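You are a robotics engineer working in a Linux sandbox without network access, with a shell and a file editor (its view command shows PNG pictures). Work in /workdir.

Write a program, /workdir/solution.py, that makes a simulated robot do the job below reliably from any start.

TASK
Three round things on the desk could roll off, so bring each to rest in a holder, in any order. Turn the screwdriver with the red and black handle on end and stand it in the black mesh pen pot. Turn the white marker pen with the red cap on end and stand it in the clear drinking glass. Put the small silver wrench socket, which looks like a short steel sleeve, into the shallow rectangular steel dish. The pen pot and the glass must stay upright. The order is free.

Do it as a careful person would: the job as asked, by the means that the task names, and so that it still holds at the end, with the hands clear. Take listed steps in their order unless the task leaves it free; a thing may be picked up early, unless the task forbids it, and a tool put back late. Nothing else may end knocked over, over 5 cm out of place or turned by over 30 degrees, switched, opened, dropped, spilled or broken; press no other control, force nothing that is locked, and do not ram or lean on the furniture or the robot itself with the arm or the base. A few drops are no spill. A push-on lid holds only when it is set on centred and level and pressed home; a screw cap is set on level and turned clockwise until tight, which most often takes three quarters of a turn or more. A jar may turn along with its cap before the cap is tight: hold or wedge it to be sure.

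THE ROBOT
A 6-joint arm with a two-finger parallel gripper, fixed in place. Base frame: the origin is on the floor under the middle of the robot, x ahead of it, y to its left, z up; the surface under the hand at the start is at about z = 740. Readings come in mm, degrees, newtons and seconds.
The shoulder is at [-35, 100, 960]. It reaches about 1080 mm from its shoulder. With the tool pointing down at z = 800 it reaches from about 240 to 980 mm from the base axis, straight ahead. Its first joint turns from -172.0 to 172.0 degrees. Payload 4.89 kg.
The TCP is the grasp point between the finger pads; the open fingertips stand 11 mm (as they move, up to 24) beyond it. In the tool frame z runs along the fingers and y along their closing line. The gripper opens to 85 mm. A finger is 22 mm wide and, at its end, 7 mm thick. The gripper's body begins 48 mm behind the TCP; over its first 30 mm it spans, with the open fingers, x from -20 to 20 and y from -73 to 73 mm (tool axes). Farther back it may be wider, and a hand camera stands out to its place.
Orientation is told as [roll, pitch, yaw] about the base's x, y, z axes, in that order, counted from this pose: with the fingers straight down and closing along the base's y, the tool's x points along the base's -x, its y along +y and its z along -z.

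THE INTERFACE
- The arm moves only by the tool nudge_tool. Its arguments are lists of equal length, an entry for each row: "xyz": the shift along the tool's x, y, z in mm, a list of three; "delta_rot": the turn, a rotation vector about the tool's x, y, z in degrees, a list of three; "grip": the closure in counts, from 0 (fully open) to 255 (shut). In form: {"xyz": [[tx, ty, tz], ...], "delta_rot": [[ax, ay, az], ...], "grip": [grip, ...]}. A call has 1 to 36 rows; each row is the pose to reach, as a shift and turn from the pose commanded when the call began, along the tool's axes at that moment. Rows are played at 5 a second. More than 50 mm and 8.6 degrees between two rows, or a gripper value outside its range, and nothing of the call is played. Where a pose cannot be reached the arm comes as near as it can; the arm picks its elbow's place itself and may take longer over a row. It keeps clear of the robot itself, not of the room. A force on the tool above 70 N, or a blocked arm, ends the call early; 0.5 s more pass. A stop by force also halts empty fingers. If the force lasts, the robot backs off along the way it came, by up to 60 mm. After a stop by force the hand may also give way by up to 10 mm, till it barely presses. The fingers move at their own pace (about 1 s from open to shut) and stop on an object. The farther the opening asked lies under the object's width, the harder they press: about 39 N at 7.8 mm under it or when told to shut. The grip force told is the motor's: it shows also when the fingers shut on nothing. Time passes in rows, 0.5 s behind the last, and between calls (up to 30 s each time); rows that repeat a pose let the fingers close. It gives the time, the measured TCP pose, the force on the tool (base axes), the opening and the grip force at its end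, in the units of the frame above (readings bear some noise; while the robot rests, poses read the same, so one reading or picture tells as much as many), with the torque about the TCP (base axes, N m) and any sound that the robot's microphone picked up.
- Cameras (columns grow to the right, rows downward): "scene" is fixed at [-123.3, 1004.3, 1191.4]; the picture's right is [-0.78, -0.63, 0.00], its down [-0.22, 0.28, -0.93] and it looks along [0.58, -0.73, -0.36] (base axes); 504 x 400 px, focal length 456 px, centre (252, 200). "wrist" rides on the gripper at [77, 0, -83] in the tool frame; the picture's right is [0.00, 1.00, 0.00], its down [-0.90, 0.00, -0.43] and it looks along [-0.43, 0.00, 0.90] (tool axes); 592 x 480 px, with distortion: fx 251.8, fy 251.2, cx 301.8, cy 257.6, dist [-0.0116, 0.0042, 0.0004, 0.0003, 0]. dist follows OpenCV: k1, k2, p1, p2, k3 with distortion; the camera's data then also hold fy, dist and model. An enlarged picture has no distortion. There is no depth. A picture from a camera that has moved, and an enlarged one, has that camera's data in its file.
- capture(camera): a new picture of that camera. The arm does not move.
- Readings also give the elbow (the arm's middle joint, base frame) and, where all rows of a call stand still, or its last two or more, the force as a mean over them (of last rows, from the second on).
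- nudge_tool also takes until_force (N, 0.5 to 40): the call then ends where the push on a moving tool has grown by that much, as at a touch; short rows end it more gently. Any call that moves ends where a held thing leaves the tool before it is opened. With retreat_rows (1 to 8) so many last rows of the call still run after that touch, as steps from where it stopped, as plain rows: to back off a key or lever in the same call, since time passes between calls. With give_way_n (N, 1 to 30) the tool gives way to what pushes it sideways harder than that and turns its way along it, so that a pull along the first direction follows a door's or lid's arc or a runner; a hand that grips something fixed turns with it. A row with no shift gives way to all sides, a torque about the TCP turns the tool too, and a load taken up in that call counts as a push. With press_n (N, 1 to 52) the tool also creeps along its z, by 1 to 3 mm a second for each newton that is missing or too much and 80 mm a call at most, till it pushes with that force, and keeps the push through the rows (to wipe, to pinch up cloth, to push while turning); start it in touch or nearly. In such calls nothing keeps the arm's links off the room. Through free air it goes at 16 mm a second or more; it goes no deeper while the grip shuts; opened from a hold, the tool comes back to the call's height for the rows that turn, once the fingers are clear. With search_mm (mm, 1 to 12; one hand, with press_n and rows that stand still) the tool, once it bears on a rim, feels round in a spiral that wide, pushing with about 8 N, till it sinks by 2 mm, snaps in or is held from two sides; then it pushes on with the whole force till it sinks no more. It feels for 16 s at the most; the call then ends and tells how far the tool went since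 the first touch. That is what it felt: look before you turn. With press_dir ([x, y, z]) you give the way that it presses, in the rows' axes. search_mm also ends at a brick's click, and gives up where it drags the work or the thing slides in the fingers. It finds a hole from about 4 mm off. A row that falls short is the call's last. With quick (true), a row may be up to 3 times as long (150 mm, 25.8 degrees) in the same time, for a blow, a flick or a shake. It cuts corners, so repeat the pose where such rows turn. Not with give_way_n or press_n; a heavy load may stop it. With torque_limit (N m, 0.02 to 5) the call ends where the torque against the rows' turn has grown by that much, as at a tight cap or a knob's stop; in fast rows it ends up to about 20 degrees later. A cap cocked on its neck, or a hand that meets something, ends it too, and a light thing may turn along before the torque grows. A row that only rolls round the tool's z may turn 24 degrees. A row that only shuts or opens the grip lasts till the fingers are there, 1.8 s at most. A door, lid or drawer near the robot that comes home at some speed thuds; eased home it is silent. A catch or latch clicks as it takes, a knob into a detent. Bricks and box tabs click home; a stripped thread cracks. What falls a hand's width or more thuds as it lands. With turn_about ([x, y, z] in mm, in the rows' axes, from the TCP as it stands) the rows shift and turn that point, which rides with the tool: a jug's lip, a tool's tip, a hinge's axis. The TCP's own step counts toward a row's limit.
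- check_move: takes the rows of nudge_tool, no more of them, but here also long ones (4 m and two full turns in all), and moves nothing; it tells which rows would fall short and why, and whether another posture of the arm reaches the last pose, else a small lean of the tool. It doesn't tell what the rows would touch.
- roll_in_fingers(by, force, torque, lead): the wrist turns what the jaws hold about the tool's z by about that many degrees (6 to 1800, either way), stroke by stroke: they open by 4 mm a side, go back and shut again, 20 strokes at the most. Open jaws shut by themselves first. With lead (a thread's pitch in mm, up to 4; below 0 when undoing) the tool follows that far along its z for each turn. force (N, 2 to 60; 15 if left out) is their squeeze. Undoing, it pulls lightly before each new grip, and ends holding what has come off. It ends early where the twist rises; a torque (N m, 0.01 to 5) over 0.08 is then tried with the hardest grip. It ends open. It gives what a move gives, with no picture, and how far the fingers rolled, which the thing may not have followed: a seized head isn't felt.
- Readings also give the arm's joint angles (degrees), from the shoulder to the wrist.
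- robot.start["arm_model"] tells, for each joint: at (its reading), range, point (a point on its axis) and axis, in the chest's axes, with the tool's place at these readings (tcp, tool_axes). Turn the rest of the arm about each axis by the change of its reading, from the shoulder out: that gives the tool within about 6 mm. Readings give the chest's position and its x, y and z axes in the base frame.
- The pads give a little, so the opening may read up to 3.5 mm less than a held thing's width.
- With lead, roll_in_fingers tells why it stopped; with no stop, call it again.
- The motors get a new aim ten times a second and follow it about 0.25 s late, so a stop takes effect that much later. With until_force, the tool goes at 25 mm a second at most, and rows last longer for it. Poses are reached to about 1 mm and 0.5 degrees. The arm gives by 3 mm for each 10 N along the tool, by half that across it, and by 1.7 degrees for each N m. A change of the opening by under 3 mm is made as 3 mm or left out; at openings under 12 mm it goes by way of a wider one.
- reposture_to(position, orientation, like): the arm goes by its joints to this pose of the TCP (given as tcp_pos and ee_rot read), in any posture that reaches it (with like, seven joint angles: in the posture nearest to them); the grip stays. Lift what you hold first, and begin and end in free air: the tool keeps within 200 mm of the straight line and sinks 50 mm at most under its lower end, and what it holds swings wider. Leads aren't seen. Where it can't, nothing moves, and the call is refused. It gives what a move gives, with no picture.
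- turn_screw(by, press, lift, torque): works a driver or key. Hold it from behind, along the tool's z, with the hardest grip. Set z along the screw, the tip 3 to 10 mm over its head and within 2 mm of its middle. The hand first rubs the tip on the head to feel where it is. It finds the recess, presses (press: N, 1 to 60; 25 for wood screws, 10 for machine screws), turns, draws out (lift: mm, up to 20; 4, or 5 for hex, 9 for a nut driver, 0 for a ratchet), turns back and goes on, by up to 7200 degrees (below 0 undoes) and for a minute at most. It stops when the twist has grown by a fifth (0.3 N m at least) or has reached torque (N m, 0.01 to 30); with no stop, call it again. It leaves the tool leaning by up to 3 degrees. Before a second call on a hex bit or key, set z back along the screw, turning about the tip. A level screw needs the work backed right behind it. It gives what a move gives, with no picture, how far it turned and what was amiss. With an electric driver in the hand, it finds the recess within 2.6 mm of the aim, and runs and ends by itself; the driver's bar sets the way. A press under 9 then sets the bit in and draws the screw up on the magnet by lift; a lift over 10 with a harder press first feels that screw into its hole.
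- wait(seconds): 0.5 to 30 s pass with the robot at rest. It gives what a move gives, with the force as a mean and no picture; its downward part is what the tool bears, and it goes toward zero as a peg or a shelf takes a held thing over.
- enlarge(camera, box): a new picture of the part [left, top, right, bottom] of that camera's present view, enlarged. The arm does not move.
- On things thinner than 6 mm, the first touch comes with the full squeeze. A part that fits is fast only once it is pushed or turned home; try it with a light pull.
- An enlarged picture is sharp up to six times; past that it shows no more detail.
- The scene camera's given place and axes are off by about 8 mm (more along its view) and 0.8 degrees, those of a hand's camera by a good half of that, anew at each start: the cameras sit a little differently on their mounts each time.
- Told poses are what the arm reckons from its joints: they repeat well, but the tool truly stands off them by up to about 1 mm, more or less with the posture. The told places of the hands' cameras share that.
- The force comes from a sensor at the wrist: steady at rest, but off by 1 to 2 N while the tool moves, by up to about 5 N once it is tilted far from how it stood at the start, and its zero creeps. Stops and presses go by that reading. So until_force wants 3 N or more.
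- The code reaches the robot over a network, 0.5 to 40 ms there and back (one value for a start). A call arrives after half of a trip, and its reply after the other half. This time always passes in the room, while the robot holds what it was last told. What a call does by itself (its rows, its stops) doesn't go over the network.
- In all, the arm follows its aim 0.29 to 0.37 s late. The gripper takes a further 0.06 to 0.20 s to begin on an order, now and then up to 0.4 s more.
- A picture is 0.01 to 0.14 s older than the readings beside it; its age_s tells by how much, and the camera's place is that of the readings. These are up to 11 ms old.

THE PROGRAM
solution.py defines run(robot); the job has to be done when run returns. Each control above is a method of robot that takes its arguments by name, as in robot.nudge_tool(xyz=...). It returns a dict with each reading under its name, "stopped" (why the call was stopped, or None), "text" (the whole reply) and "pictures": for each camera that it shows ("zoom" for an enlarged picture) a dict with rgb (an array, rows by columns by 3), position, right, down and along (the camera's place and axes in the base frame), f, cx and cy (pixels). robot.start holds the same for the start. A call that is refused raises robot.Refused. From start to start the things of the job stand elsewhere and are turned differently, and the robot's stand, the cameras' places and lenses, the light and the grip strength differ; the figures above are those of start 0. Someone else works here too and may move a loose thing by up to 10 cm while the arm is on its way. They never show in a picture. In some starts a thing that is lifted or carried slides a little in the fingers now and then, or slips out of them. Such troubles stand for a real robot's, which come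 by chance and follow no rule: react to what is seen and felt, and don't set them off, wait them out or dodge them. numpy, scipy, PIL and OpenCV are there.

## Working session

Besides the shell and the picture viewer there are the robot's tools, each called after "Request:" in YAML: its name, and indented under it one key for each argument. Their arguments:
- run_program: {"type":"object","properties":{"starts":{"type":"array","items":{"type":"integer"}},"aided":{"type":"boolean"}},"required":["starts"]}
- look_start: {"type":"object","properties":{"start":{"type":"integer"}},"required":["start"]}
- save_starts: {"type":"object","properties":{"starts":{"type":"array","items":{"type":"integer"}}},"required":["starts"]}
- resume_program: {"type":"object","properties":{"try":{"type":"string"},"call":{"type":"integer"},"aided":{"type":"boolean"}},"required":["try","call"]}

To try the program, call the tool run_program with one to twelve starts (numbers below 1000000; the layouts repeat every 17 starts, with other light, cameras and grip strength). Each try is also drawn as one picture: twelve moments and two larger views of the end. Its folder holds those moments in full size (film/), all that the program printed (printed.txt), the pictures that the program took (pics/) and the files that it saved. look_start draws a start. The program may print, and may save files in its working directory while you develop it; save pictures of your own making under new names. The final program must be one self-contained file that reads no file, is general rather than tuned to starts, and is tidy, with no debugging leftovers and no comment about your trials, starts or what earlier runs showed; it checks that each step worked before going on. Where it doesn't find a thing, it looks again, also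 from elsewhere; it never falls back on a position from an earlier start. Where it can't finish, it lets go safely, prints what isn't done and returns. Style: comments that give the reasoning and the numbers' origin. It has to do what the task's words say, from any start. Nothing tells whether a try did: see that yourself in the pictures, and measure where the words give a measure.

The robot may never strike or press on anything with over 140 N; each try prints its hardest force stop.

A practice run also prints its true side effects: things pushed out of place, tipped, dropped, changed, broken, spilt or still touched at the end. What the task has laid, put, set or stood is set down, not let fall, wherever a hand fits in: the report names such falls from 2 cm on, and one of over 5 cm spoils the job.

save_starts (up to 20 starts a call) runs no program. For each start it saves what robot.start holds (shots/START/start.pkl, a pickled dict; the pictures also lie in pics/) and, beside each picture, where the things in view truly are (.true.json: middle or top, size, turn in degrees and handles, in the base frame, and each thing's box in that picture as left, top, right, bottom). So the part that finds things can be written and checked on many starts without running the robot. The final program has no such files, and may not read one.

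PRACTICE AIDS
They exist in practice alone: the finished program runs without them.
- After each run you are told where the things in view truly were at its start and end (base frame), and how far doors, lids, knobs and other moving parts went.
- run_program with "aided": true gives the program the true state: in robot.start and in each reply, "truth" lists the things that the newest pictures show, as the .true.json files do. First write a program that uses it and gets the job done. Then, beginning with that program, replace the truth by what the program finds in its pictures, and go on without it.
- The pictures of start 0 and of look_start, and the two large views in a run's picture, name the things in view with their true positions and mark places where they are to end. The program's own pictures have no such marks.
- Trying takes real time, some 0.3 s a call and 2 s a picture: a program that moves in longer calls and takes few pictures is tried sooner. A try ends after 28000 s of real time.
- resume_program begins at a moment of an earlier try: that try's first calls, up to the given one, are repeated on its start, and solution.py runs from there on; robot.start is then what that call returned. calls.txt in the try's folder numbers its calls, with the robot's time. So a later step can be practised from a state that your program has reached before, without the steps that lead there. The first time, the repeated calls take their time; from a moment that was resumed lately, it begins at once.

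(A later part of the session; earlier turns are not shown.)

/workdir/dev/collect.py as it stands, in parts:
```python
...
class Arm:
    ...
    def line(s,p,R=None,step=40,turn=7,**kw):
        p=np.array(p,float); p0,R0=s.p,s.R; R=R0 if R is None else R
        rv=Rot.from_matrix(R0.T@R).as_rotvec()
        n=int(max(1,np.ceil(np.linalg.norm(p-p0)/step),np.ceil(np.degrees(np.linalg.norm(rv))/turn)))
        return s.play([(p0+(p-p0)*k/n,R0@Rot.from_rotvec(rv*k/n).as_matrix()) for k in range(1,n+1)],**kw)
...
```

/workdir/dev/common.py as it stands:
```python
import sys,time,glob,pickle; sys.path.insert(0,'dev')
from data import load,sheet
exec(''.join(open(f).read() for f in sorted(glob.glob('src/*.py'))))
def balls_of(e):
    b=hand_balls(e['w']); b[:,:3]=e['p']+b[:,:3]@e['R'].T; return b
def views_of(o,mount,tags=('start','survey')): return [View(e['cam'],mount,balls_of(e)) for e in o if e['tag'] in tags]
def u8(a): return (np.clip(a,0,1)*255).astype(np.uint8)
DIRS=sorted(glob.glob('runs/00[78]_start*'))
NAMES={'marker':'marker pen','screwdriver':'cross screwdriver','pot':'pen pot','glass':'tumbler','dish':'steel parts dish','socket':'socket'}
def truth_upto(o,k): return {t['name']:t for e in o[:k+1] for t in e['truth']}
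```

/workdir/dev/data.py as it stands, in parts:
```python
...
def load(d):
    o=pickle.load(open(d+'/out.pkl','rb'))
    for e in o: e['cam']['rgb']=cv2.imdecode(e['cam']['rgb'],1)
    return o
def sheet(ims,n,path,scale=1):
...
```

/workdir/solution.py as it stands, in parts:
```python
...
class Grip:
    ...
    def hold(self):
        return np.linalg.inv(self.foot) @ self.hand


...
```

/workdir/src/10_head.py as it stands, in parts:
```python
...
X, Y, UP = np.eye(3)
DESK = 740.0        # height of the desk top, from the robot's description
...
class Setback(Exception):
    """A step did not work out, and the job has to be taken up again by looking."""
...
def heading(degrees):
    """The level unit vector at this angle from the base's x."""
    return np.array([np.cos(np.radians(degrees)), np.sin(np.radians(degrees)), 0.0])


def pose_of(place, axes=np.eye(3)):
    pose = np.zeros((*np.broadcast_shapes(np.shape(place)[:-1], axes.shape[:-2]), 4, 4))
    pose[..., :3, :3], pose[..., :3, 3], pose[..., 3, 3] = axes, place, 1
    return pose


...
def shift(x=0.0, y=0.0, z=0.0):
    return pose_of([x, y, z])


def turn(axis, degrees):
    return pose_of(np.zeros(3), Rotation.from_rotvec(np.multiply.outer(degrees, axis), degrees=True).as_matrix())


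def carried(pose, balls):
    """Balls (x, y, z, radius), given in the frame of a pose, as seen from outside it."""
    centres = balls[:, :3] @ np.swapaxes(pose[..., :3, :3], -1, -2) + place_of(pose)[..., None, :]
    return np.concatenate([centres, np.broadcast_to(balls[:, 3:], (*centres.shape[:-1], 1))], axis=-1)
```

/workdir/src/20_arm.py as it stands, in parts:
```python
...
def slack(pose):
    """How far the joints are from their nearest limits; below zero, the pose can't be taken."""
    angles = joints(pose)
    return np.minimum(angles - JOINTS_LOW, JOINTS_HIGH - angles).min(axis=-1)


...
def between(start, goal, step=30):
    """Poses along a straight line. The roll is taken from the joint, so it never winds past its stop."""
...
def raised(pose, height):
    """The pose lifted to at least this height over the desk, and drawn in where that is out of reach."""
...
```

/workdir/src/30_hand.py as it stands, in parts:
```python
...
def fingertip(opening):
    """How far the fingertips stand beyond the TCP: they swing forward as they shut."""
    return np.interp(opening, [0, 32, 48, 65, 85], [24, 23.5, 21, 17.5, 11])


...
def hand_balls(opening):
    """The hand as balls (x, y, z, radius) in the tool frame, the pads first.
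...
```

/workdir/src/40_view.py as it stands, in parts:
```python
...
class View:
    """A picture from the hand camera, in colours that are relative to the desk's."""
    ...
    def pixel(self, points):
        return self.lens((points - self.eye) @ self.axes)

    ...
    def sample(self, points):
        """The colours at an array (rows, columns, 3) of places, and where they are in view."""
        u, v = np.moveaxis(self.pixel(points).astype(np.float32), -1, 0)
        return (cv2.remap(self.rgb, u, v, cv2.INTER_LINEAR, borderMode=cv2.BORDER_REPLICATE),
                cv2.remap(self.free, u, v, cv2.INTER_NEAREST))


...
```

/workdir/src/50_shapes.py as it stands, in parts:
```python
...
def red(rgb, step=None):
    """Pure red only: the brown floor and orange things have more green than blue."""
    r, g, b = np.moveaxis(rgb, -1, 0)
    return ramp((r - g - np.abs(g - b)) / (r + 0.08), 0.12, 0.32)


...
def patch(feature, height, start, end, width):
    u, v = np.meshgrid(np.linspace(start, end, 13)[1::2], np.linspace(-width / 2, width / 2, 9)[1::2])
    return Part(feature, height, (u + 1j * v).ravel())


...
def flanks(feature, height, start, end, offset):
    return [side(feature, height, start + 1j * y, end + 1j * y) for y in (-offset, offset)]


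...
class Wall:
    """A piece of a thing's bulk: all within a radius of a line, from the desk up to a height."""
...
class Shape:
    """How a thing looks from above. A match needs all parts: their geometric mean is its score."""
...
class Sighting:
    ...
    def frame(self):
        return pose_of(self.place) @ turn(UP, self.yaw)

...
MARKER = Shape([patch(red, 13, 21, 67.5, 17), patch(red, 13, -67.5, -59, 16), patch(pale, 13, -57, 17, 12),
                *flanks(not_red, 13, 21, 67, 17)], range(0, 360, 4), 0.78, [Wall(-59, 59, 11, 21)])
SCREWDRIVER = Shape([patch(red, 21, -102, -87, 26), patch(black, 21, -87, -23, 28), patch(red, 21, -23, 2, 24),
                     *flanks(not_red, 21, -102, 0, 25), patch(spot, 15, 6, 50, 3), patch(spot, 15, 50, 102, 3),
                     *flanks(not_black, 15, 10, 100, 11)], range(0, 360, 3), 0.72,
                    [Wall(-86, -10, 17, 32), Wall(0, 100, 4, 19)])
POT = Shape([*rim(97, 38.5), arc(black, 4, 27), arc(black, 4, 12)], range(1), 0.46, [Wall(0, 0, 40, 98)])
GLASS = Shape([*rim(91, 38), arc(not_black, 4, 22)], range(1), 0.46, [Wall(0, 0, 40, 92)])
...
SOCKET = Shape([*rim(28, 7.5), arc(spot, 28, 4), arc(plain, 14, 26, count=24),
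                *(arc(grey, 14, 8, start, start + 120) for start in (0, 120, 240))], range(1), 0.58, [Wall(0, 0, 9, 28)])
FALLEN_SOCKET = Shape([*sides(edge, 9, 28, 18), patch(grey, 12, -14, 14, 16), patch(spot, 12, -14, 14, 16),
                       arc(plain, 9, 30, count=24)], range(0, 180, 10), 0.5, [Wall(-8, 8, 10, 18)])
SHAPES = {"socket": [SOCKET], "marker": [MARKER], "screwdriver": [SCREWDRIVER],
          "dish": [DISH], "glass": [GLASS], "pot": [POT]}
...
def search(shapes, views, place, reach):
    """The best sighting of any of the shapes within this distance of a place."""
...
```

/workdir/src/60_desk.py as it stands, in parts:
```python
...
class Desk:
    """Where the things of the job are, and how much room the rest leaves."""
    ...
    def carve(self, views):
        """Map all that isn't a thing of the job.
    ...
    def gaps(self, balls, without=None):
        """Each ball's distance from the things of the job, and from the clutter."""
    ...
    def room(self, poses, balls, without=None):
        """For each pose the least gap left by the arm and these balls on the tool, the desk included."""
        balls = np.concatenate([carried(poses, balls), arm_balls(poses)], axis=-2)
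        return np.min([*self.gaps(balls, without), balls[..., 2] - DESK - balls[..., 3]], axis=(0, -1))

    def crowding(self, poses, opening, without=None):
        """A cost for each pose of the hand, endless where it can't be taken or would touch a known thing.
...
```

View /workdir/start0/pics/000_scene.png

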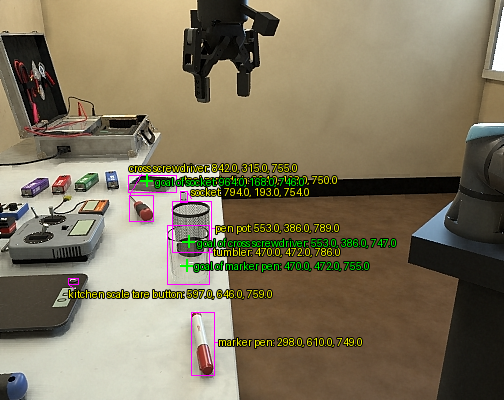

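```bash
cd /workdir; for d in runs/005_* runs/006_*; do echo == $d; grep -v '^go' $d/printed.txt | cut -c1-260 | tail -12; done; ls runs/006_start16 runs/006_start16/pics
```

```text
== runs/005_start13
[[[712.0, 158.0, 755.0], 142.0, 0, [740.0, 771.0]], [[517.0, 366.0, 789.0], 127.0, 0, [740.0, 838.0]]]
[None, [753.4, 126.0, 766.8], [0.1, 1.1, 1.0], [-0.17, -0.05, 0.0], 33.2, 35.4]
[-0.26, 1.25, -0.32] [-0.23, -0.08, 0.0] 33.2
[[[712.0, 158.0, 814.0], 142.0, 1, [798.0, 830.0]], [[517.0, 366.0, 789.0], 127.0, 0, [740.0, 838.0]]]
[[[596.0, 380.0, 956.0], -171.0, 69, [854.0, 1057.0]], [[517.0, 366.0, 789.0], 127.0, 0, [740.0, 838.0]]]
stopped stopped in row 8: the force on the tool changed by as much as was asked; the commanded pose now lies on the row's line, as far along as the tool got
["stopped in row 8: the force on the tool changed by as much as was asked; the commanded pose now lies on the row's line, as far along as the tool got", [549.2, 371.6, 892.7], [2.2, -1.9, -0.2], [0.26, 0.16, 0.25], 31.7, 34.3] tip z 749.6564473393474
[[[542.0, 370.0, 839.0], -170.0, 69, [737.0, 940.0]], [[564.0, -13.0, 40.0], 2.0, 90, [-2.0, 82.0]]]
[None, [549.2, 371.6, 892.7], [1.8, -1.7, -0.5], [0.25, 0.15, 0.24], 53.7, 0.0]
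[[[602.0, 371.0, 755.0], -167.0, 0, [740.0, 771.0]], [[820.0, -8.0, 39.0], 5.0, 90, [-10.0, 88.0]]]
[[[602.0, 371.0, 755.0], -167.0, 0, [740.0, 771.0]], [[820.0, -8.0, 39.0], 5.0, 90, [-10.0, 88.0]]]
== runs/005_start3
[[[557.0, 283.0, 755.0], -136.0, 0, [740.0, 771.0]], [[514.0, 419.0, 789.0], -56.0, 0, [740.0, 838.0]]]
[None, [535.0, 261.6, 766.9], [0.8, 0.1, 2.8], [-0.08, 0.06, 0.0], 6.1, 38.2]
[0.48, 0.56, -1.47] [-0.08, 0.08, 0.0] 6.1
[[[558.0, 284.0, 813.0], -136.0, 3, [797.0, 830.0]], [[514.0, 419.0, 789.0], -56.0, 0, [740.0, 838.0]]]
[[[564.0, 431.0, 972.0], 12.0, 78, [868.0, 1075.0]], [[514.0, 419.0, 789.0], -56.0, 0, [740.0, 838.0]]]
stopped stopped in row 8: the force on the tool changed by as much as was asked; the commanded pose now lies on the row's line, as far along as the tool got
["stopped in row 8: the force on the tool changed by as much as was asked; the commanded pose now lies on the row's line, as far along as the tool got", [528.3, 422.1, 878.7], [-0.4, 0.5, -0.6], [-0.04, -0.1, -0.04], 6.1, 39.1] tip z 748.2337139170421
[[[532.0, 423.0, 845.0], 14.0, 78, [742.0, 949.0]], [[514.0, 419.0, 789.0], -56.0, 0, [740.0, 838.0]]]
[None, [528.3, 422.1, 878.7], [0.0, 1.0, -0.3], [-0.11, 0.01, -0.08], 36.0, 0.1]
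[[[537.0, 422.0, 845.0], 10.0, 75, [741.0, 948.0]], [[514.0, 419.0, 789.0], -56.0, 0, [740.0, 838.0]]]
[[[537.0, 422.0, 845.0], 10.0, 75, [741.0, 948.0]], [[514.0, 419.0, 789.0], -56.0, 0, [740.0, 838.0]]]
== runs/005_start5
[[[619.0, 236.0, 755.0], -137.0, 0, [740.0, 771.0]], [[582.0, 364.0, 789.0], 96.0, 0, [740.0, 838.0]]]
[None, [657.4, 271.5, 766.6], [0.2, -1.7, 0.6], [0.27, 0.06, -0.12], 33.3, 44.7]
[-0.18, -1.93, -1.59] [0.22, 0.05, -0.11] 33.3
[[[619.0, 237.0, 815.0], -138.0, 0, [799.0, 830.0]], [[582.0, 364.0, 789.0], 96.0, 0, [740.0, 838.0]]]
[[[554.0, 360.0, 982.0], 132.0, 90, [880.0, 1084.0]], [[582.0, 364.0, 789.0], 96.0, 0, [740.0, 838.0]]]
stopped stopped in row 12: the force on the tool changed by as much as was asked; the commanded pose now lies on the row's line, as far along as the tool got
["stopped in row 12: the force on the tool changed by as much as was asked; the commanded pose now lies on the row's line, as far along as the tool got", [543.7, 359.5, 898.0], [-1.1, 3.9, 3.9], [-0.31, 0.36, -0.53], 33.3, 44.9] tip z 743.9287738873118
[[[554.0, 361.0, 846.0], 108.0, 90, [744.0, 948.0]], [[582.0, 364.0, 789.0], 96.0, 0, [740.0, 838.0]]]
[None, [543.7, 359.5, 898.0], [-1.0, 4.1, 3.7], [-0.29, 0.42, -0.53], 54.1, 0.1]
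[[[547.0, 359.0, 839.0], 24.0, 104, [735.0, 943.0]], [[582.0, 364.0, 789.0], 96.0, 0, [740.0, 838.0]]]
[[[547.0, 359.0, 839.0], 24.0, 104, [735.0, 943.0]], [[582.0, 364.0, 789.0], 96.0, 0, [740.0, 838.0]]]
== runs/005_start8
[[[656.0, 279.0, 755.0], 162.0, 0, [740.0, 771.0]], [[599.0, 461.0, 789.0], -40.0, 0, [740.0, 838.0]]]
[None, [704.7, 263.0, 765.3], [0.3, 0.0, 2.5], [-0.02, -0.1, 0.03], 33.2, 33.9]
[0.61, 0.18, 0.13] [-0.1, -0.01, 0.05] 33.2
[[[657.0, 278.0, 816.0], 162.0, 0, [800.0, 832.0]], [[599.0, 461.0, 789.0], -40.0, 0, [740.0, 838.0]]]
[[[600.0, 462.0, 984.0], 5.0, 90, [882.0, 1086.0]], [[599.0, 461.0, 789.0], -40.0, 0, [740.0, 838.0]]]
stopped stopped in row 13: the force on the tool changed by as much as was asked; the commanded pose now lies on the row's line, as far along as the tool got
["stopped in row 13: the force on the tool changed by as much as was asked; the commanded pose now lies on the row's line, as far along as the tool got", [588.1, 458.7, 896.2], [1.0, -0.1, -2.9], [0.13, -0.29, -0.04], 32.8, 33.9] tip z 742.1286291161983
[[[599.0, 461.0, 846.0], 23.0, 90, [744.0, 948.0]], [[599.0, 461.0, 789.0], -40.0, 0, [740.0, 838.0]]]
[None, [588.1, 458.7, 896.2], [1.1, -0.2, -3.2], [0.14, -0.32, -0.04], 53.6, 0.0]
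[[[579.0, 455.0, 842.0], 20.0, 102, [738.0, 946.0]], [[599.0, 461.0, 789.0], -40.0, 0, [740.0, 838.0]]]
[[[578.0, 454.0, 829.0], 21.0, 118, [731.0, 928.0]], [[599.0, 461.0, 789.0], -40.0, 0, [740.0, 838.0]]]
== runs/006_start16
runs/006_start16:
calls.txt
film
film.png
out.pkl
pics
printed.txt
solution.py

runs/006_start16/pics:
000_scene.json
000_scene.png
000_wrist.json
000_wrist.png
003_wrist.json
003_wrist.png
005_wrist.json
005_wrist.png
007_wrist.json
007_wrist.png
010_wrist.json
010_wrist.png
012_wrist.json
012_wrist.png
016_wrist.json
016_wrist.png
018_wrist.json
018_wrist.png
021_wrist.json
021_wrist.png
023_wrist.json
023_wrist.png
026_wrist.json
026_wrist.png
029_wrist.json
029_wrist.png
030_zoom.json
030_zoom.png
032_wrist.json
032_wrist.png
033_zoom.json
033_zoom.png
036_wrist.json
036_wrist.png
037_zoom.json
037_zoom.png
039_wrist.json
039_wrist.png
040_zoom.json
040_zoom.png
043_wrist.json
043_wrist.png
044_zoom.json
044_zoom.png
047_wrist.json
047_wrist.png
048_zoom.json
048_zoom.png
```

```bash
cd /workdir; cat dev/e_near.py dev/e_survey.py dev/t_plan.py dev/data.py dev/v12.py; python - <<'E'
exec(open('dev/common.py').read())
o=load(DIRS[0]); print([e['tag'] for e in o])
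E
```

```text
exec(open('dev/common.py').read())
C=pickle.load(open('dev/cal.pkl','rb')); C2={}; E={n:[] for n in NAMES}
for d in DIRS:
    o=load(d); t=time.time(); m=calibrate(views_of(o,np.zeros(6))); C2[d]=m; line=f'{d[-2:]} {np.round(m,1)} {time.time()-t:.0f}s'
    for n,N in NAMES.items():
        k=[i for i,e in enumerate(o) if e['tag']=='zoom '+N][0]; T=truth_upto(o,k)[N]; r=[]
        for mm in (C[d],m):
            w=View(o[k-1]['cam'],mm,balls_of(o[k])); v=View(o[k]['cam'],mm,balls_of(o[k]),w.white)
            s=match(SHAPES[n],[v],Grid(np.add(T['centre'],[5,3,0]),SHAPES[n].radius+25,.5 if n=='socket' else 1))[0]
            r.append(np.linalg.norm(s.place[:2]-T['centre'][:2]))
        E[n].append(r); line+=f' | {n[:3]} {r[1]:.1f} {s.score:.2f}'
    print(line)
print({n:np.round(np.median(v,0),1).tolist() for n,v in E.items()})
pickle.dump(C2,open('dev/cal2.pkl','wb'))
exec(open('dev/common.py').read())
from multiprocessing import Pool
C=pickle.load(open('dev/cal2.pkl','rb'))
def one(d):
    cv2.setNumThreads(1)
    o=load(d); V=views_of(o,C[d]); T=truth_upto(o,10); t=time.time(); line=d[-2:]
    g=Grid((550,400),560,2.0)
    ok=lambda xy:(np.linalg.norm(xy-[60,0],axis=-1)<1050)&(xy.sum(-1)>680)
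    for n,N in NAMES.items():
        if len(sys.argv)>1 and n not in sys.argv: continue
        f=match(SHAPES[n],V,g,ok,3); e=[np.linalg.norm(s.place[:2]-T[N]['centre'][:2]) for s in f]
        good=[(s.score,x) for s,x in zip(f,e) if x<15]; bad=[s for s,x in zip(f,e) if x>=40]
        line+=f" | {n[:3]} "+(f"{good[0][0]:.2f} e{good[0][1]:.0f}" if good else 'MISS')+(f" /{bad[0].score:.2f}" if bad else '')
        if bad and (not good or bad[0].score>good[0][0]): line+=f"!@{bad[0].place[0]:.0f},{bad[0].place[1]:.0f}"
    return line+f' {time.time()-t:.0f}s'
for l in Pool(2).imap(one,DIRS): print(l,flush=True)
exec(open('dev/common.py').read())
C=pickle.load(open('dev/cal2.pkl','rb'))
def desk_of(d):
    o=load(d); V=views_of(o,C[d]); T=truth_upto(o,10); desk=Desk(V)
    for n,N in NAMES.items(): desk.things[n]=Sighting(SHAPES[n][0],np.r_[T[N]['centre'][:2],DESK],T[N]['yaw'],1)
    desk.carve(V); return desk
def report(desk):
    line=''
    for task in TASKS:
        g=best_grip(desk,task)
        if g is None: line+=f' | {task.thing[:3]} NONE'
        else:
            P=desk.things[task.thing].frame@g.hand; c,yaw=best_release(desk,task,g.hold); Rl=releases(task,g.hold,desk.things[task.holder],[yaw])[0]
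            k,cl=desk.gaps(carried(P,hand_balls(task.opening)),task.thing); k2,cl2=desk.gaps(carried(Rl[3],hand_balls(task.opening)),task.thing)
            z=g.hand[:3,2]; pitch=np.degrees(np.arcsin((g.hand[2,0]))); side=np.degrees(np.arcsin(g.hand[2,1]))
            line+=f' | {task.thing[:3]} a{pitch:.0f} b{side:.0f} gap {k.min():.0f}/{cl.min():.0f} sl{slack(P):.0f} rel {k2.min():.0f}/{cl2.min():.0f} sl{slack(Rl).min():.0f}'
            try: route(desk,P,Rl[0],np.r_[hand_balls(task.width),task.load(g.hold)],task.thing)
            except Setback: line+=' NOROUTE'
        del desk.things[task.thing]
        if task.thing=='marker': desk.filled['glass']=[Wall(0,0,55,145)]
    return line
if __name__=='__main__':
    D=[]
    for d in DIRS:
        desk=desk_of(d); D.append(dict(desk.__dict__,grid=None,things={n:(s.place,s.yaw) for n,s in desk.things.items()},filled={})); t=time.time(); print(d[-2:],report(desk),f'{time.time()-t:.0f}s',flush=True)
    pickle.dump(D,open('/tmp/desks.pkl','wb'))
import pickle,glob,cv2,numpy as np
def load(d):
    o=pickle.load(open(d+'/out.pkl','rb'))
    for e in o: e['cam']['rgb']=cv2.imdecode(e['cam']['rgb'],1)
    return o
def sheet(ims,n,path,scale=1):
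    h=max(i.shape[0] for i in ims); w=max(i.shape[1] for i in ims)
    S=np.zeros((h*((len(ims)+n-1)//n),w*n,3),np.uint8)
    for k,i in enumerate(ims):
        if i.ndim==2: i=np.dstack([i]*3)
        S[k//n*h:k//n*h+i.shape[0],k%n*w:k%n*w+i.shape[1]]=i
    if scale!=1: S=cv2.resize(S,None,fx=scale,fy=scale,interpolation=cv2.INTER_AREA)
    cv2.imwrite(path,S[...,::-1])
exec(open('dev/common.py').read())
C=pickle.load(open('dev/cal3.pkl','rb')); ims=[]
for n,H in(('screwdriver',(2,6,10,14)),):
  for h in H:
    A=[]
    for d in DIRS:
        o=load(d); N=NAMES[n]; k=[i for i,e in enumerate(o) if e['tag']=='zoom '+N][0]; t=truth_upto(o,k)[N]
        w=View(o[k-1]['cam'],C[d],[]); v=View(o[k]['cam'],C[d],[],w.white)
        u,vv=np.meshgrid(np.arange(-115,115,1/6),np.arange(-18,18,1/6)); P=np.r_[t['centre'][:2],DESK+h]+u[...,None]*heading(t['yaw'])+vv[...,None]*heading(t['yaw']+90)
        A.append(v.sample(P)[0])
    im=u8(np.median(A,0)*.9).copy()
    for x in range(-110,111,10): cv2.line(im,((x+115)*6,0),((x+115)*6,15),(0,0,255)); cv2.putText(im,str(x),((x+115)*6-10,28),0,.4,(0,0,255))
    ims.append(im)
sheet(ims,1,'pics/s.png',1)
['start', 'survey', 'survey', 'survey', 'survey', 'survey', 'survey', 'survey', 'survey', 'survey', 'survey', 'near steel parts dish', 'zoom steel parts dish', 'near cross screwdriver', 'zoom cross screwdriver', 'near socket', 'zoom socket', 'near pen pot', 'zoom pen pot', 'near tumbler', 'zoom tumbler', 'near marker pen', 'zoom marker pen']
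```

```bash
cd /workdir; cp -r src /tmp/src_old; python - <<'E'
import re
s=open('src/50_shapes.py').read()
old=s[s.index('SCREWDRIVER = Shape('):s.index('POT = Shape(')]
new='''SCREWDRIVER = Shape([patch(red, 21, -102, -86, 26), patch(black, 21, -86, -25, 28), patch(red, 18, -25, 0, 24),
                     *flanks(not_red, 20, -102, 0, 25), patch(spot, 11, 4, 50, 3), patch(spot, 7, 50, 102, 3),
                     *flanks(not_black, 9, 10, 100, 11)], range(0, 360, 3), 0.72,
                    [Wall(-86, -15, 17, 32), Wall(0, 100, 4, 15)])
'''
s=s.replace(old,new); open('src/50_shapes.py','w').write(s)
E
cat > dev/e_near2.py <<'E'
exec(open('dev/common.py').read())
C=pickle.load(open('dev/cal3.pkl','rb'))
for n in sys.argv[1:]:
    N=NAMES[n]; R=[]
    for d in DIRS:
        o=load(d); k=[i for i,e in enumerate(o) if e['tag']=='zoom '+N][0]; T=truth_upto(o,k)[N]
        w=View(o[k-1]['cam'],C[d],balls_of(o[k])); v=View(o[k]['cam'],C[d],balls_of(o[k]),w.white)
        s=search(SHAPES[n],[v],np.r_[np.add(T['centre'][:2],[5,3]),DESK],15); e=s.place-T['centre']
        R.append((e@heading(T['yaw']),e@heading(T['yaw']+90),(s.yaw-T['yaw']+180)%360-180,s.score))
    R=np.array(R); print(n); print(np.round(R.T,2 ).tolist()[0]); print('mean',R.mean(0).round(2),'sd',R.std(0).round(2),'min score',R[:,3].min().round(2))
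E
python dev/e_near2.py screwdriver marker
```

```text
screwdriver
[0.33, 0.51, -2.79, -5.33, -0.85, -4.37, -1.51, -0.2, -2.38, 0.59, -1.1, -1.0, -5.14, -0.89, 1.45, 1.27, 1.19]
mean [-1.19 -1.25 -0.4   0.92] sd [2.1  2.65 1.16 0.04] min score 0.84
marker
[-0.97, -1.5, -0.41, -1.45, 0.47, -0.61, 0.2, 1.27, -0.87, -0.76, -1.47, -1.27, -0.78, -1.27, -1.89, -1.67, -1.1]
mean [-0.83  1.13 -0.47  0.97] sd [0.8  1.49 0.51 0.01] min score 0.94
```

```bash
cd /workdir; cat > dev/v13.py <<'E'
exec(open('dev/common.py').read())
C=pickle.load(open('dev/cal3.pkl','rb')); ims=[]; n='screwdriver'; N=NAMES[n]
for i,d in enumerate(DIRS):
    o=load(d); k=[i for i,e in enumerate(o) if e['tag']=='zoom '+N][0]; t=truth_upto(o,k)[N]
    w=View(o[k-1]['cam'],C[d],balls_of(o[k])); v=View(o[k]['cam'],C[d],balls_of(o[k]),w.white)
    s=search(SHAPES[n],[v],np.r_[np.add(t['centre'][:2],[5,3]),DESK],15); e=s.place-t['centre']
    ey=v.eye-t['centre']; a,b=heading(t['yaw']),heading(t['yaw']+90)
    print(i,'err',round(e@a,1),round(e@b,1),round((s.yaw-t['yaw']+180)%360-180,1),'eye',np.round([ey@a,ey@b,ey[2]]),t['foot_top_z'],t['tilt'])
    if i in(3,5,12,1):
        u,vv=np.meshgrid(np.arange(-115,115,1/4),np.arange(-25,25,1/4)); P=np.r_[t['centre'][:2],DESK]+u[...,None]*a+vv[...,None]*b+np.interp(u,[-20,0,100],[18,11,5])[...,None]*UP
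        im=u8(v.sample(P)[0]*.9).copy()
        for x in (-102,-86,-25,0,102): cv2.line(im,((x+115)*4,0),((x+115)*4,200),(0,255,0))
        cv2.line(im,(0,100),(920,100),(0,255,0)); ims.append(im)
sheet(ims,1,'pics/s.png',1)
E
python dev/v13.py
```

```text
0 err 0.3 -4.2 0.9 eye [-116.  -80.  206.] [740.0, 771.0] 0
1 err 0.5 -5.2 -0.7 eye [ -54. -127.  208.] [740.0, 771.0] 0
2 err -2.8 -3.3 -0.1 eye [ 69. -93. 216.] [740.0, 771.0] 0
3 err -5.3 0.7 -2.2 eye [111.  54. 227.] [740.0, 771.0] 0
4 err -0.9 -2.3 1.2 eye [ 13. 105. 229.] [740.0, 771.0] 0
5 err -4.4 0.6 -2.2 eye [104. -94. 221.] [740.0, 771.0] 0
6 err -1.5 -1.4 -1.5 eye [  70. -114.  217.] [740.0, 771.0] 0
7 err -0.2 1.7 -0.1 eye [-12.  95. 224.] [740.0, 771.0] 0
8 err -2.4 3.8 0.1 eye [ 24. 120. 217.] [740.0, 771.0] 0
9 err 0.6 -6.1 0.1 eye [ -88. -113.  202.] [740.0, 771.0] 0
10 err -1.1 0.9 -0.4 eye [-58.  96. 227.] [740.0, 771.0] 0
11 err -1.0 -2.0 -2.0 eye [ -29. -139.  212.] [740.0, 771.0] 0
12 err -5.1 -1.4 -1.3 eye [136. -52. 215.] [740.0, 771.0] 0
13 err -0.9 -0.9 2.0 eye [ 10. 123. 214.] [740.0, 771.0] 0
14 err 1.5 0.0 -0.8 eye [-107.   17.  224.] [740.0, 771.0] 0
15 err 1.3 -4.2 -0.2 eye [-77. -57. 236.] [740.0, 771.0] 0
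16 err 1.2 1.9 0.3 eye [-108.  -70.  227.] [740.0, 771.0] 0
```

View /workdir/pics/s.png

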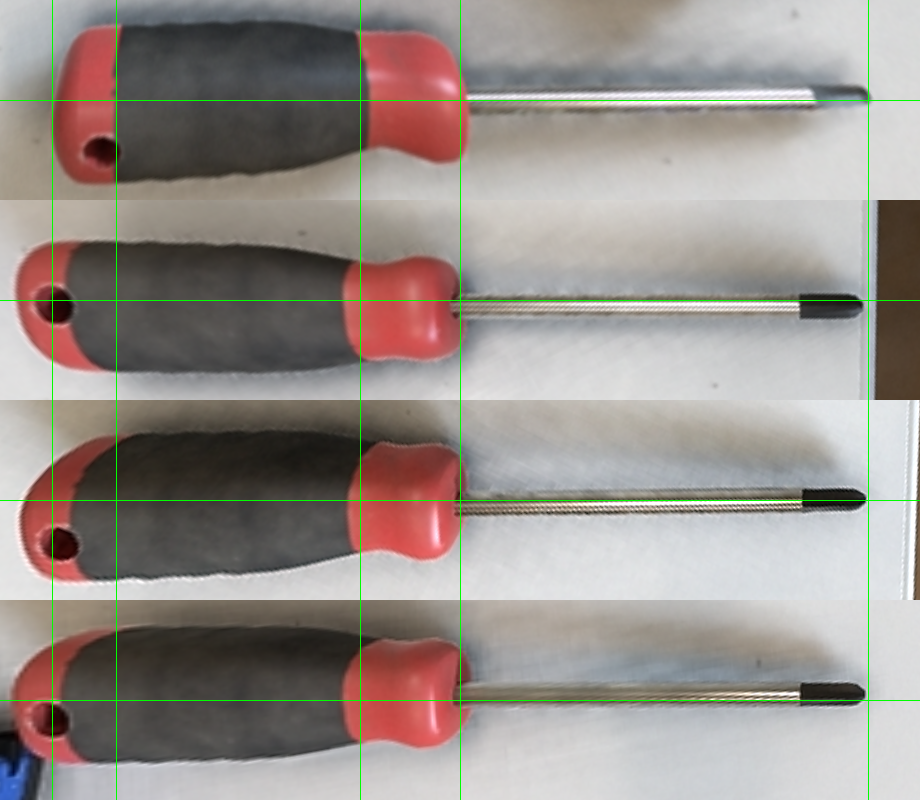

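```bash
cd /workdir; python - <<'E'
s=open('src/50_shapes.py').read()
old=s[s.index('SCREWDRIVER = Shape('):s.index('POT = Shape(')]
new='''SCREWDRIVER = Shape([patch(red, 24, -102, -86, 26), patch(black, 24, -86, -25, 30), patch(red, 20, -25, 0, 26),
                     *flanks(not_red, 20, -102, 0, 22), *flanks(edge, 8, 8, 100, 2.5), patch(spot, 5, 86, 102, 3),
                     *flanks(not_black, 8, 10, 100, 11)], range(0, 360, 3), 0.72,
                    [Wall(-86, -15, 17, 32), Wall(0, 100, 4, 15)])
'''
s=s.replace(old,new); open('src/50_shapes.py','w').write(s)
E
python dev/e_near2.py screwdriver; sed -i 's/cal2.pkl/cal3.pkl/' dev/e_survey.py dev/t_plan.py; python dev/e_survey.py screwdriver | tr '\n' ' '
```

```text
screwdriver
[-0.74, 0.89, -0.63, -1.85, -0.78, -1.09, 0.68, 0.06, -1.43, 0.73, -1.61, -0.25, -1.89, 0.64, 0.7, 1.35, 0.81]
mean [-0.26 -0.67 -0.21  0.84] sd [1.04 1.28 0.48 0.02] min score 0.8multiprocessing.pool.RemoteTraceback: 
"""
Traceback (most recent call last):
  File "/workdir/dev/e_survey.py", line 11, in one
    f=match(SHAPES[n],V,g,ok,3); e=[np.linalg.norm(s.place[:2]-T[N]['centre'][:2]) for s in f]
  File "<string>", line 564, in match
AttributeError: 'list' object has no attribute 'parts'
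"""

The above exception was the direct cause of the following exception:

Traceback (most recent call last):
  File "/workdir/dev/e_survey.py", line 16, in <module>
    for l in Pool(2).imap(one,DIRS): print(l,flush=True)
             ~~~~~~~~~~~~^^^^^^^^^^
AttributeError: 'list' object has no attribute 'parts'
```

```bash
cd /workdir; sed -i 's/match(SHAPES\[n\],V/match(SHAPES[n][0],V/' dev/e_survey.py; python dev/e_survey.py screwdriver | tr '\n' ' '
```

```text
17 | scr 0.83 e1 /0.38 5s 18 | scr 0.83 e3 /0.36 5s 19 | scr 0.84 e3 /0.47 5s 20 | scr 0.83 e2 /0.47 6s 21 | scr 0.86 e0 /0.45 5s 22 | scr 0.84 e0 /0.49 5s 23 | scr 0.83 e1 /0.62 5s 24 | scr 0.85 e1 /0.32 5s 25 | scr 0.81 e1 /0.49 5s 26 | scr 0.84 e2 /0.48 5s 27 | scr 0.81 e2 /0.48 5s 28 | scr 0.85 e3 /0.67 5s 29 | scr 0.82 e2 /0.44 5s 30 | scr 0.86 e1 /0.45 5s 31 | scr 0.82 e1 /0.44 5s 32 | scr 0.86 e2 /0.35 6s 33 | scr 0.83 e1 /0.41 5s 
```

```bash
cd /workdir; cat > src/65_hold.py <<'E'
# ---------------------------------------------------------------- the thing in the hand

# Things as stacks of cylinders, from the end that goes down: (from, to, radius, whether it is red).
SOCKET_BANDS = [(0, 28, 9, False)]
MARKER_CAP_UP = [(0, 8.5, 8, True), (8.5, 88, 8.5, False), (88, 135, 9.5, True)]
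MARKER_CAP_DOWN = [(135 - end, 135 - start, *rest) for start, end, *rest in reversed(MARKER_CAP_UP)]
SCREWDRIVER_TIP_UP = [(0, 16, 15, True), (16, 77, 17, False), (77, 102, 13, True), (102, 204, 3, False)]


@dataclass
class Hold:
    """How a thing sits in the hand.

    Its foot is the point that is to be set down, with z up and x away from the wrist.
    The camera is always on the foot's side of the fingers, and so sees the foot.
    """
    foot: np.ndarray        # in the tool frame
    bands: list

    @property
    def balls(self):
        return carried(self.foot, np.array([(0, 0, z, radius) for start, end, radius, _ in self.bands
                                            for z in np.arange(max(start, radius), end, 8)], float))


def hold_scores(feet, bands, view):
    """For poses of a rod's foot, how well the view shows red on its red bands and none around them."""
    redness = np.where(view.free > 0, red(view.rgb), 0.5).astype(np.float32)
    scores = []
    for start, end, radius, _ in (band for band in bands if band[3]):
        # Three lines along the side that faces the camera, and one beside either flank.
        lines = [(-radius, 0), *((x * radius, b * y) for x, y in ((-0.7, 0.7 * radius), (-0.1, radius + 2.5)) for b in (-1, 1))]
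        points = np.array([(x, y, z, 0) for x, y in lines for z in np.arange(start - 7.5, end + 8)])
        on_band = (np.abs(points[:, 1]) < radius) & (start < points[:, 2]) & (points[:, 2] < end)
        u, v = np.moveaxis(view.pixel(carried(feet, points)[..., :3]).astype(np.float32), -1, 0)
        values = cv2.remap(redness, u, v, cv2.INTER_LINEAR, borderValue=0.5)
        scores += [values[:, on_band].mean(axis=1), 1 - values[:, ~on_band].mean(axis=1)]
    return np.prod(scores, axis=0) ** (1 / len(scores))


def seen_hold(hold, view, pose):
    """A rod's hold as a view shows it, and the score of that fit.

    Between flat pads a rod can only slide, along or across itself, and pivot about
    their closing line. A coarse search over these three is followed by a fine one.
    """
    foot = hold.foot
    for slide, across, pivot in ((24, 8, 24), (3, 3, 3)):
        steps = np.array(list(product(np.linspace(-across, across, 5), [0], np.linspace(-slide, slide, 17))))
        swings = shift(z=16) @ turn(Y, np.linspace(-pivot, pivot, 25)) @ shift(z=-16)       # about the pads' ends
        feet = (swings[:, None] @ foot @ pose_of(steps)).reshape(-1, 4, 4)
        scores = hold_scores(pose @ feet, hold.bands, view)
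        foot = feet[scores.argmax()]
    return replace(hold, foot=foot), scores.max()


E
cat > src/70_plan.py <<'E'
# ---------------------------------------------------------------- grips and releases

@dataclass
class Task:
    thing: str
    holder: str
    words: str
    width: float        # of the thing where it is gripped
    floor: float        # heights of the holder's inside floor and of its rim
    rim: float
    lean: float         # of the thing when it is let go
    short: float        # how far short of the holder the hand stops to see it

    @property
    def opening(self):
        """Enough for the errors of seeing, and no more, so that the hand stays slim."""
        return self.width + 22


@dataclass
class Grip:
    hand: np.ndarray        # in the thing's frame
    hold: Hold
    cost: float


def hand_over(site, pitch, task, height):
    """The hand pitched about its closing line over a site, with its lowest corner at this height.

    Also gives how far that corner then reaches past the site.
    """
    tip = fingertip(task.width)
    hand = turn(Y, 180 - pitch) @ turn(UP, 180) @ shift(4 * np.sign(pitch), 0, 5 - tip)
    corners = np.array([(x, y * (task.opening / 2 + 7), tip, 0) for x in (-11, 11) for y in (-1, 1)])
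    sink = (carried(site @ hand, corners)[:, 2].min() - height) / site[2, 2]
    return site @ shift(z=-sink) @ hand, sink - carried(hand, corners)[:, 2].min()


def socket_grips(task, height, lowest):
    """From above, on the upper two thirds if it stands; a pitch gains reach."""
    for yaw, pitch in product(range(0, 360, 20 if height > 9 else 180), range(-20, 31, 10)):
        foot = turn(UP, yaw)
        hand, _ = hand_over(foot @ shift(z=height), pitch, task, lowest)
        yield Grip(hand, Hold(np.linalg.inv(hand) @ foot, SOCKET_BANDS), (pitch / 25) ** 2)


def rod_grips(task, axis, bands, behind):
    """Grips on a lying rod, so far behind its middle; axis is a frame there, with x toward the foot.

    Pitched toward the foot now, the hand will still point downward when the rod
    stands on end, which keeps the wrist up off the desk.
    """
    for pitch, sideways in product(range(0, 45, 5), range(-15, 16, 5)):
        along = axis @ turn(X, sideways)
        hand, bite = hand_over(along @ shift(-behind), pitch, task, 1.5)
        if bite > 4.5:
            foot = along @ shift(bands[-1][1] / 2) @ turn(X, 180) @ turn(Y, -90)
            yield Grip(hand, Hold(np.linalg.inv(hand) @ foot, bands), ((pitch - 30) / 20) ** 2 + (sideways / 10) ** 2)


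def grips(task, shape):
    """All grips worth trying on a thing that is seen in this shape."""
    if shape is SOCKET:
        return [*socket_grips(task, 18, 8)]
    if shape is FALLEN_SOCKET:
        return [*socket_grips(task, 9, 1.5)]
    if shape is MARKER:
        # Close to either end, as the fingers have to stay over the glass.
        return [*rod_grips(task, shift(z=9), MARKER_CAP_DOWN, 47),
                *rod_grips(task, shift(z=9) @ turn(UP, 180), MARKER_CAP_UP, 47)]
    # The heavy handle goes down: on its tip, the screwdriver would hang over the rim of the
    # light pot. So it is held by the shaft, which lies 4 degrees off level, close to the handle.
    return [*rod_grips(task, shift(z=11) @ turn(UP, 180) @ turn(Y, -4), SCREWDRIVER_TIP_UP, 21)]


BEFORE, OVER, INSIDE, SEATED, AWAY = range(5)


def releases(task, hold, holder, yaws):
    """For each yaw of the hand about the holder, its five poses on the way in and out.

    They are: short of the holder and pointing down far enough to see it, over the rim,
    past the rim, on the floor, and drawn back. The thing goes in along its own axis.
    """
    pitch = np.degrees(np.arcsin(-hold.foot[2, 2]))
    middle, depth = shift(z=(task.floor + task.rim) / 2) @ turn(Y, task.lean), (task.rim - task.floor) / 2
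    feet = [shift(-task.short, 0, task.rim + 25) @ turn(Y, max(task.lean, 38 - pitch)),
            *(middle @ shift(z=z) for z in (depth + 22, depth / 4, -depth))]
    hands = np.array(feet) @ np.linalg.inv(hold.foot)
    hands = np.array([*hands, shift(z=15) @ hands[-1] @ shift(z=-80)])
    return pose_of(holder.place) @ turn(UP, np.asarray(yaws))[:, None] @ hands


def best_release(desk, task, hold, yaws=range(0, 360, 10)):
    """The cost and the yaw of the release that leaves most room; the cost is endless if there is none."""
    poses = releases(task, hold, desk.things[task.holder], yaws)
    reached = slack(poses).min(axis=1) > 0
    if not reached.any():
        return np.inf, None
    poses, yaws = poses[reached], np.array(yaws)[reached]
    costs = (desk.crowding(poses[:, :AWAY], task.width, task.thing).max(axis=1)
             + desk.crowding(poses[:, SEATED:], task.opening, task.thing).max(axis=1)) / 2
    return costs.min(), yaws[costs.argmin()]


def best_grip(desk, task):
    """The grip that is best for taking the thing and for putting it into its holder."""
    sighting = desk.things[task.thing]
    options = grips(task, sighting.shape)
    costs = desk.crowding(sighting.frame @ np.array([grip.hand for grip in options]), task.opening, task.thing)
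    costs += [grip.cost for grip in options]
    best, least = None, np.inf
    for index in costs.argsort():
        if costs[index] >= least:
            break
        total = costs[index] + best_release(desk, task, options[index].hold)[0]
        if total < least:
            best, least = options[index], total
    if best is None:
        raise Setback(f"the hand has no room or reach to take the {task.thing} to the {task.holder}")
    return best


def route(desk, start, goal, balls):
    """Up, across and down, as low as leaves 12 mm all round: what slips then doesn't fall far.

    All that stands on the desk is mapped as columns, so going straight up or down loses no room.
    """
    for height in range(0, 400, 10):
        up, down = raised(start, height), raised(goal, height)
        across = np.array([up, *between(up, down, 15)])
        if slack(across).min() > min(0, slack(start) - 1) and desk.room(across, balls).min() > 12:
            legs = [(start, up), (up, down), (down, goal)]
            return np.concatenate([between(a, b) for a, b in legs if not np.allclose(a, b)] or [goal[None]])
    raise Setback("there is no clear way for the hand")


# Holders' sizes are from enlarged pictures. A rod is let go leaning a little, away from
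# the hand, so that it settles against the far rim and not against the fingers.
TASKS = [
    Task("socket", "dish", "the socket into the dish", 18, floor=1.5, rim=20, lean=0, short=10),
    Task("marker", "glass", "the marker into the glass", 18, floor=10, rim=92, lean=10, short=65),
    Task("screwdriver", "pot", "the screwdriver into the pen pot", 6, floor=4, rim=98, lean=6, short=65),
]


E
cat > dev/t_plan.py <<'E'
exec(open('dev/common.py').read())
C=pickle.load(open('dev/cal3.pkl','rb'))
def desk_of(d):
    o=load(d); V=views_of(o,C[d]); T=truth_upto(o,10); desk=Desk(V)
    for n,N in NAMES.items(): desk.things[n]=Sighting(SHAPES[n][0],np.r_[T[N]['centre'][:2],DESK],T[N]['yaw'],1)
    desk.carve(V); return desk
def report(desk):
    line=''
    for task in TASKS:
        try: g=best_grip(desk,task)
        except Setback: line+=f' | {task.thing[:3]} NONE'; del desk.things[task.thing]
        else:
            P=desk.things[task.thing].frame@g.hand; c,yaw=best_release(desk,task,g.hold); Rl=releases(task,g.hold,desk.things[task.holder],[yaw])[0]
            k,cl=desk.gaps(carried(P,hand_balls(task.opening)),task.thing); k2,cl2=desk.gaps(carried(Rl[3],hand_balls(task.opening)),task.thing)
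            z=g.hand[:3,2]; pitch=np.degrees(np.arcsin((g.hand[2,0]))); side=np.degrees(np.arcsin(g.hand[2,1]))
            line+=f' | a{pitch:.0f} b{side:.0f} {k.min():.0f}/{cl.min():.0f} s{slack(P):.0f} r {k2.min():.0f}/{cl2.min():.0f} s{slack(Rl).min():.0f}'
            del desk.things[task.thing]
            try: route(desk,P,Rl[0],np.r_[hand_balls(task.width),g.hold.balls])
            except Setback: line+=' NOROUTE'
        if task.thing=='marker': desk.filled['glass']=[Wall(0,0,55,145)]
    return line
def one(d):
    cv2.setNumThreads(1); return d[-2:]+report(desk_of(d))
if __name__=='__main__':
    from multiprocessing import Pool
    for l in Pool(2).imap(one,DIRS): print(l,flush=True)
E
python - <<'E'
exec(open('dev/common.py').read())
for t,s in zip(TASKS,(SOCKET,MARKER,SCREWDRIVER)):
    G=grips(t,s); g=min(G,key=lambda g:g.cost); print(t.thing,len(G),np.round(g.hold.foot[:3],2).tolist(), np.degrees(np.arcsin(-g.hold.foot[2,2])))
E
python dev/t_plan.py
```

```text
socket 108 [[1.0, 0.0, 0.0, -0.0], [0.0, -1.0, 0.0, -0.0], [0.0, 0.0, -1.0, 31.72]] 90.0
marker 54 [[-0.5, -0.0, -0.87, 94.99], [0.0, 1.0, -0.0, 0.0], [0.87, -0.0, -0.5, 76.25]] 29.99999999999998
screwdriver 27 [[-0.5, -0.0, -0.87, 102.51], [0.0, 1.0, -0.0, 0.0], [0.87, -0.0, -0.5, 80.43]] 29.99999999999998
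17 | a-10 b-0 68/93 s61 r 20/40 s13 | a30 b0 196/173 s37 r 20/98 s26 | a19 b5 81/25 s10 r 14/200 s3
18 | a0 b0 44/54 s59 r 25/59 s44 | a25 b0 112/9 s21 r 19/143 s21 | a19 b5 20/2 s10 r 14/234 s11
19 | a-10 b-0 28/86 s46 r 25/99 s37 | a30 b0 164/207 s27 r 20/106 s26 | a34 b0 128/95 s34 r 16/110 s24
20 | a0 b0 68/209 s15 r 25/172 s59 | a30 b0 123/37 s40 r 20/76 s26 | a34 b0 84/186 s9 r 16/123 s24
21 | a0 b0 43/63 s41 r 25/180 s55 | a30 b0 57/54 s38 r 20/201 s26 | a34 b0 40/50 s20 r 16/108 s23
22 | a0 b0 27/47 s46 r 25/202 s45 | a30 b0 112/37 s47 r 20/90 s27 | a34 b0 76/113 s15 r 16/129 s22
23 | a0 b0 46/236 s44 r 25/206 s37 | a30 b0 231/110 s37 r 20/75 s27 | a34 b0 57/65 s33 r 16/213 s23
24 | a0 b0 12/64 s61 r 25/65 s51 | a30 b0 87/113 s38 r 20/67 s34 | a14 b-5 84/89 s13 r 14/131 s24
25 | a0 b0 62/109 s39 r 25/142 s49 | a30 b0 53/104 s14 r 20/115 s29 | a34 b0 56/138 s27 r 16/104 s26
26 | a0 b0 21/194 s20 r 25/146 s59 | a30 b0 411/76 s36 r 20/116 s24 | a29 b0 14/55 s30 r 15/205 s21
27 | a0 b0 35/130 s49 r 25/197 s62 | a30 b0 135/121 s53 r 20/91 s27 | a34 b0 56/45 s17 r 16/95 s21
28 | a0 b0 29/211 s52 r 25/204 s47 | a30 b0 182/171 s35 r 20/99 s27 | a34 b0 90/33 s27 r 16/164 s25
29 | a0 b0 78/60 s52 r 25/49 s45 | a30 b0 87/175 s36 r 20/74 s36 | a34 b0 111/114 s37 r 16/112 s24
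30 | a-10 b-0 77/94 s59 r 23/45 s14 | a30 b0 166/95 s35 r 20/125 s27 | a39 b0 87/226 s35 r 17/226 s26
31 | a0 b0 52/35 s65 r 25/154 s44 | a30 b0 152/239 s14 r 20/71 s31 | a24 b0 97/32 s10 r 15/209 s17
32 | a0 b0 61/130 s62 r 25/63 s9 | a30 b0 100/181 s27 r 20/124 s32 | a34 b0 92/38 s34 r 16/172 s24
33 | a0 b0 48/68 s30 r 25/132 s22 | a30 b0 79/16 s21 r 20/131 s26 | a34 b0 95/28 s24 r 16/196 s23
```

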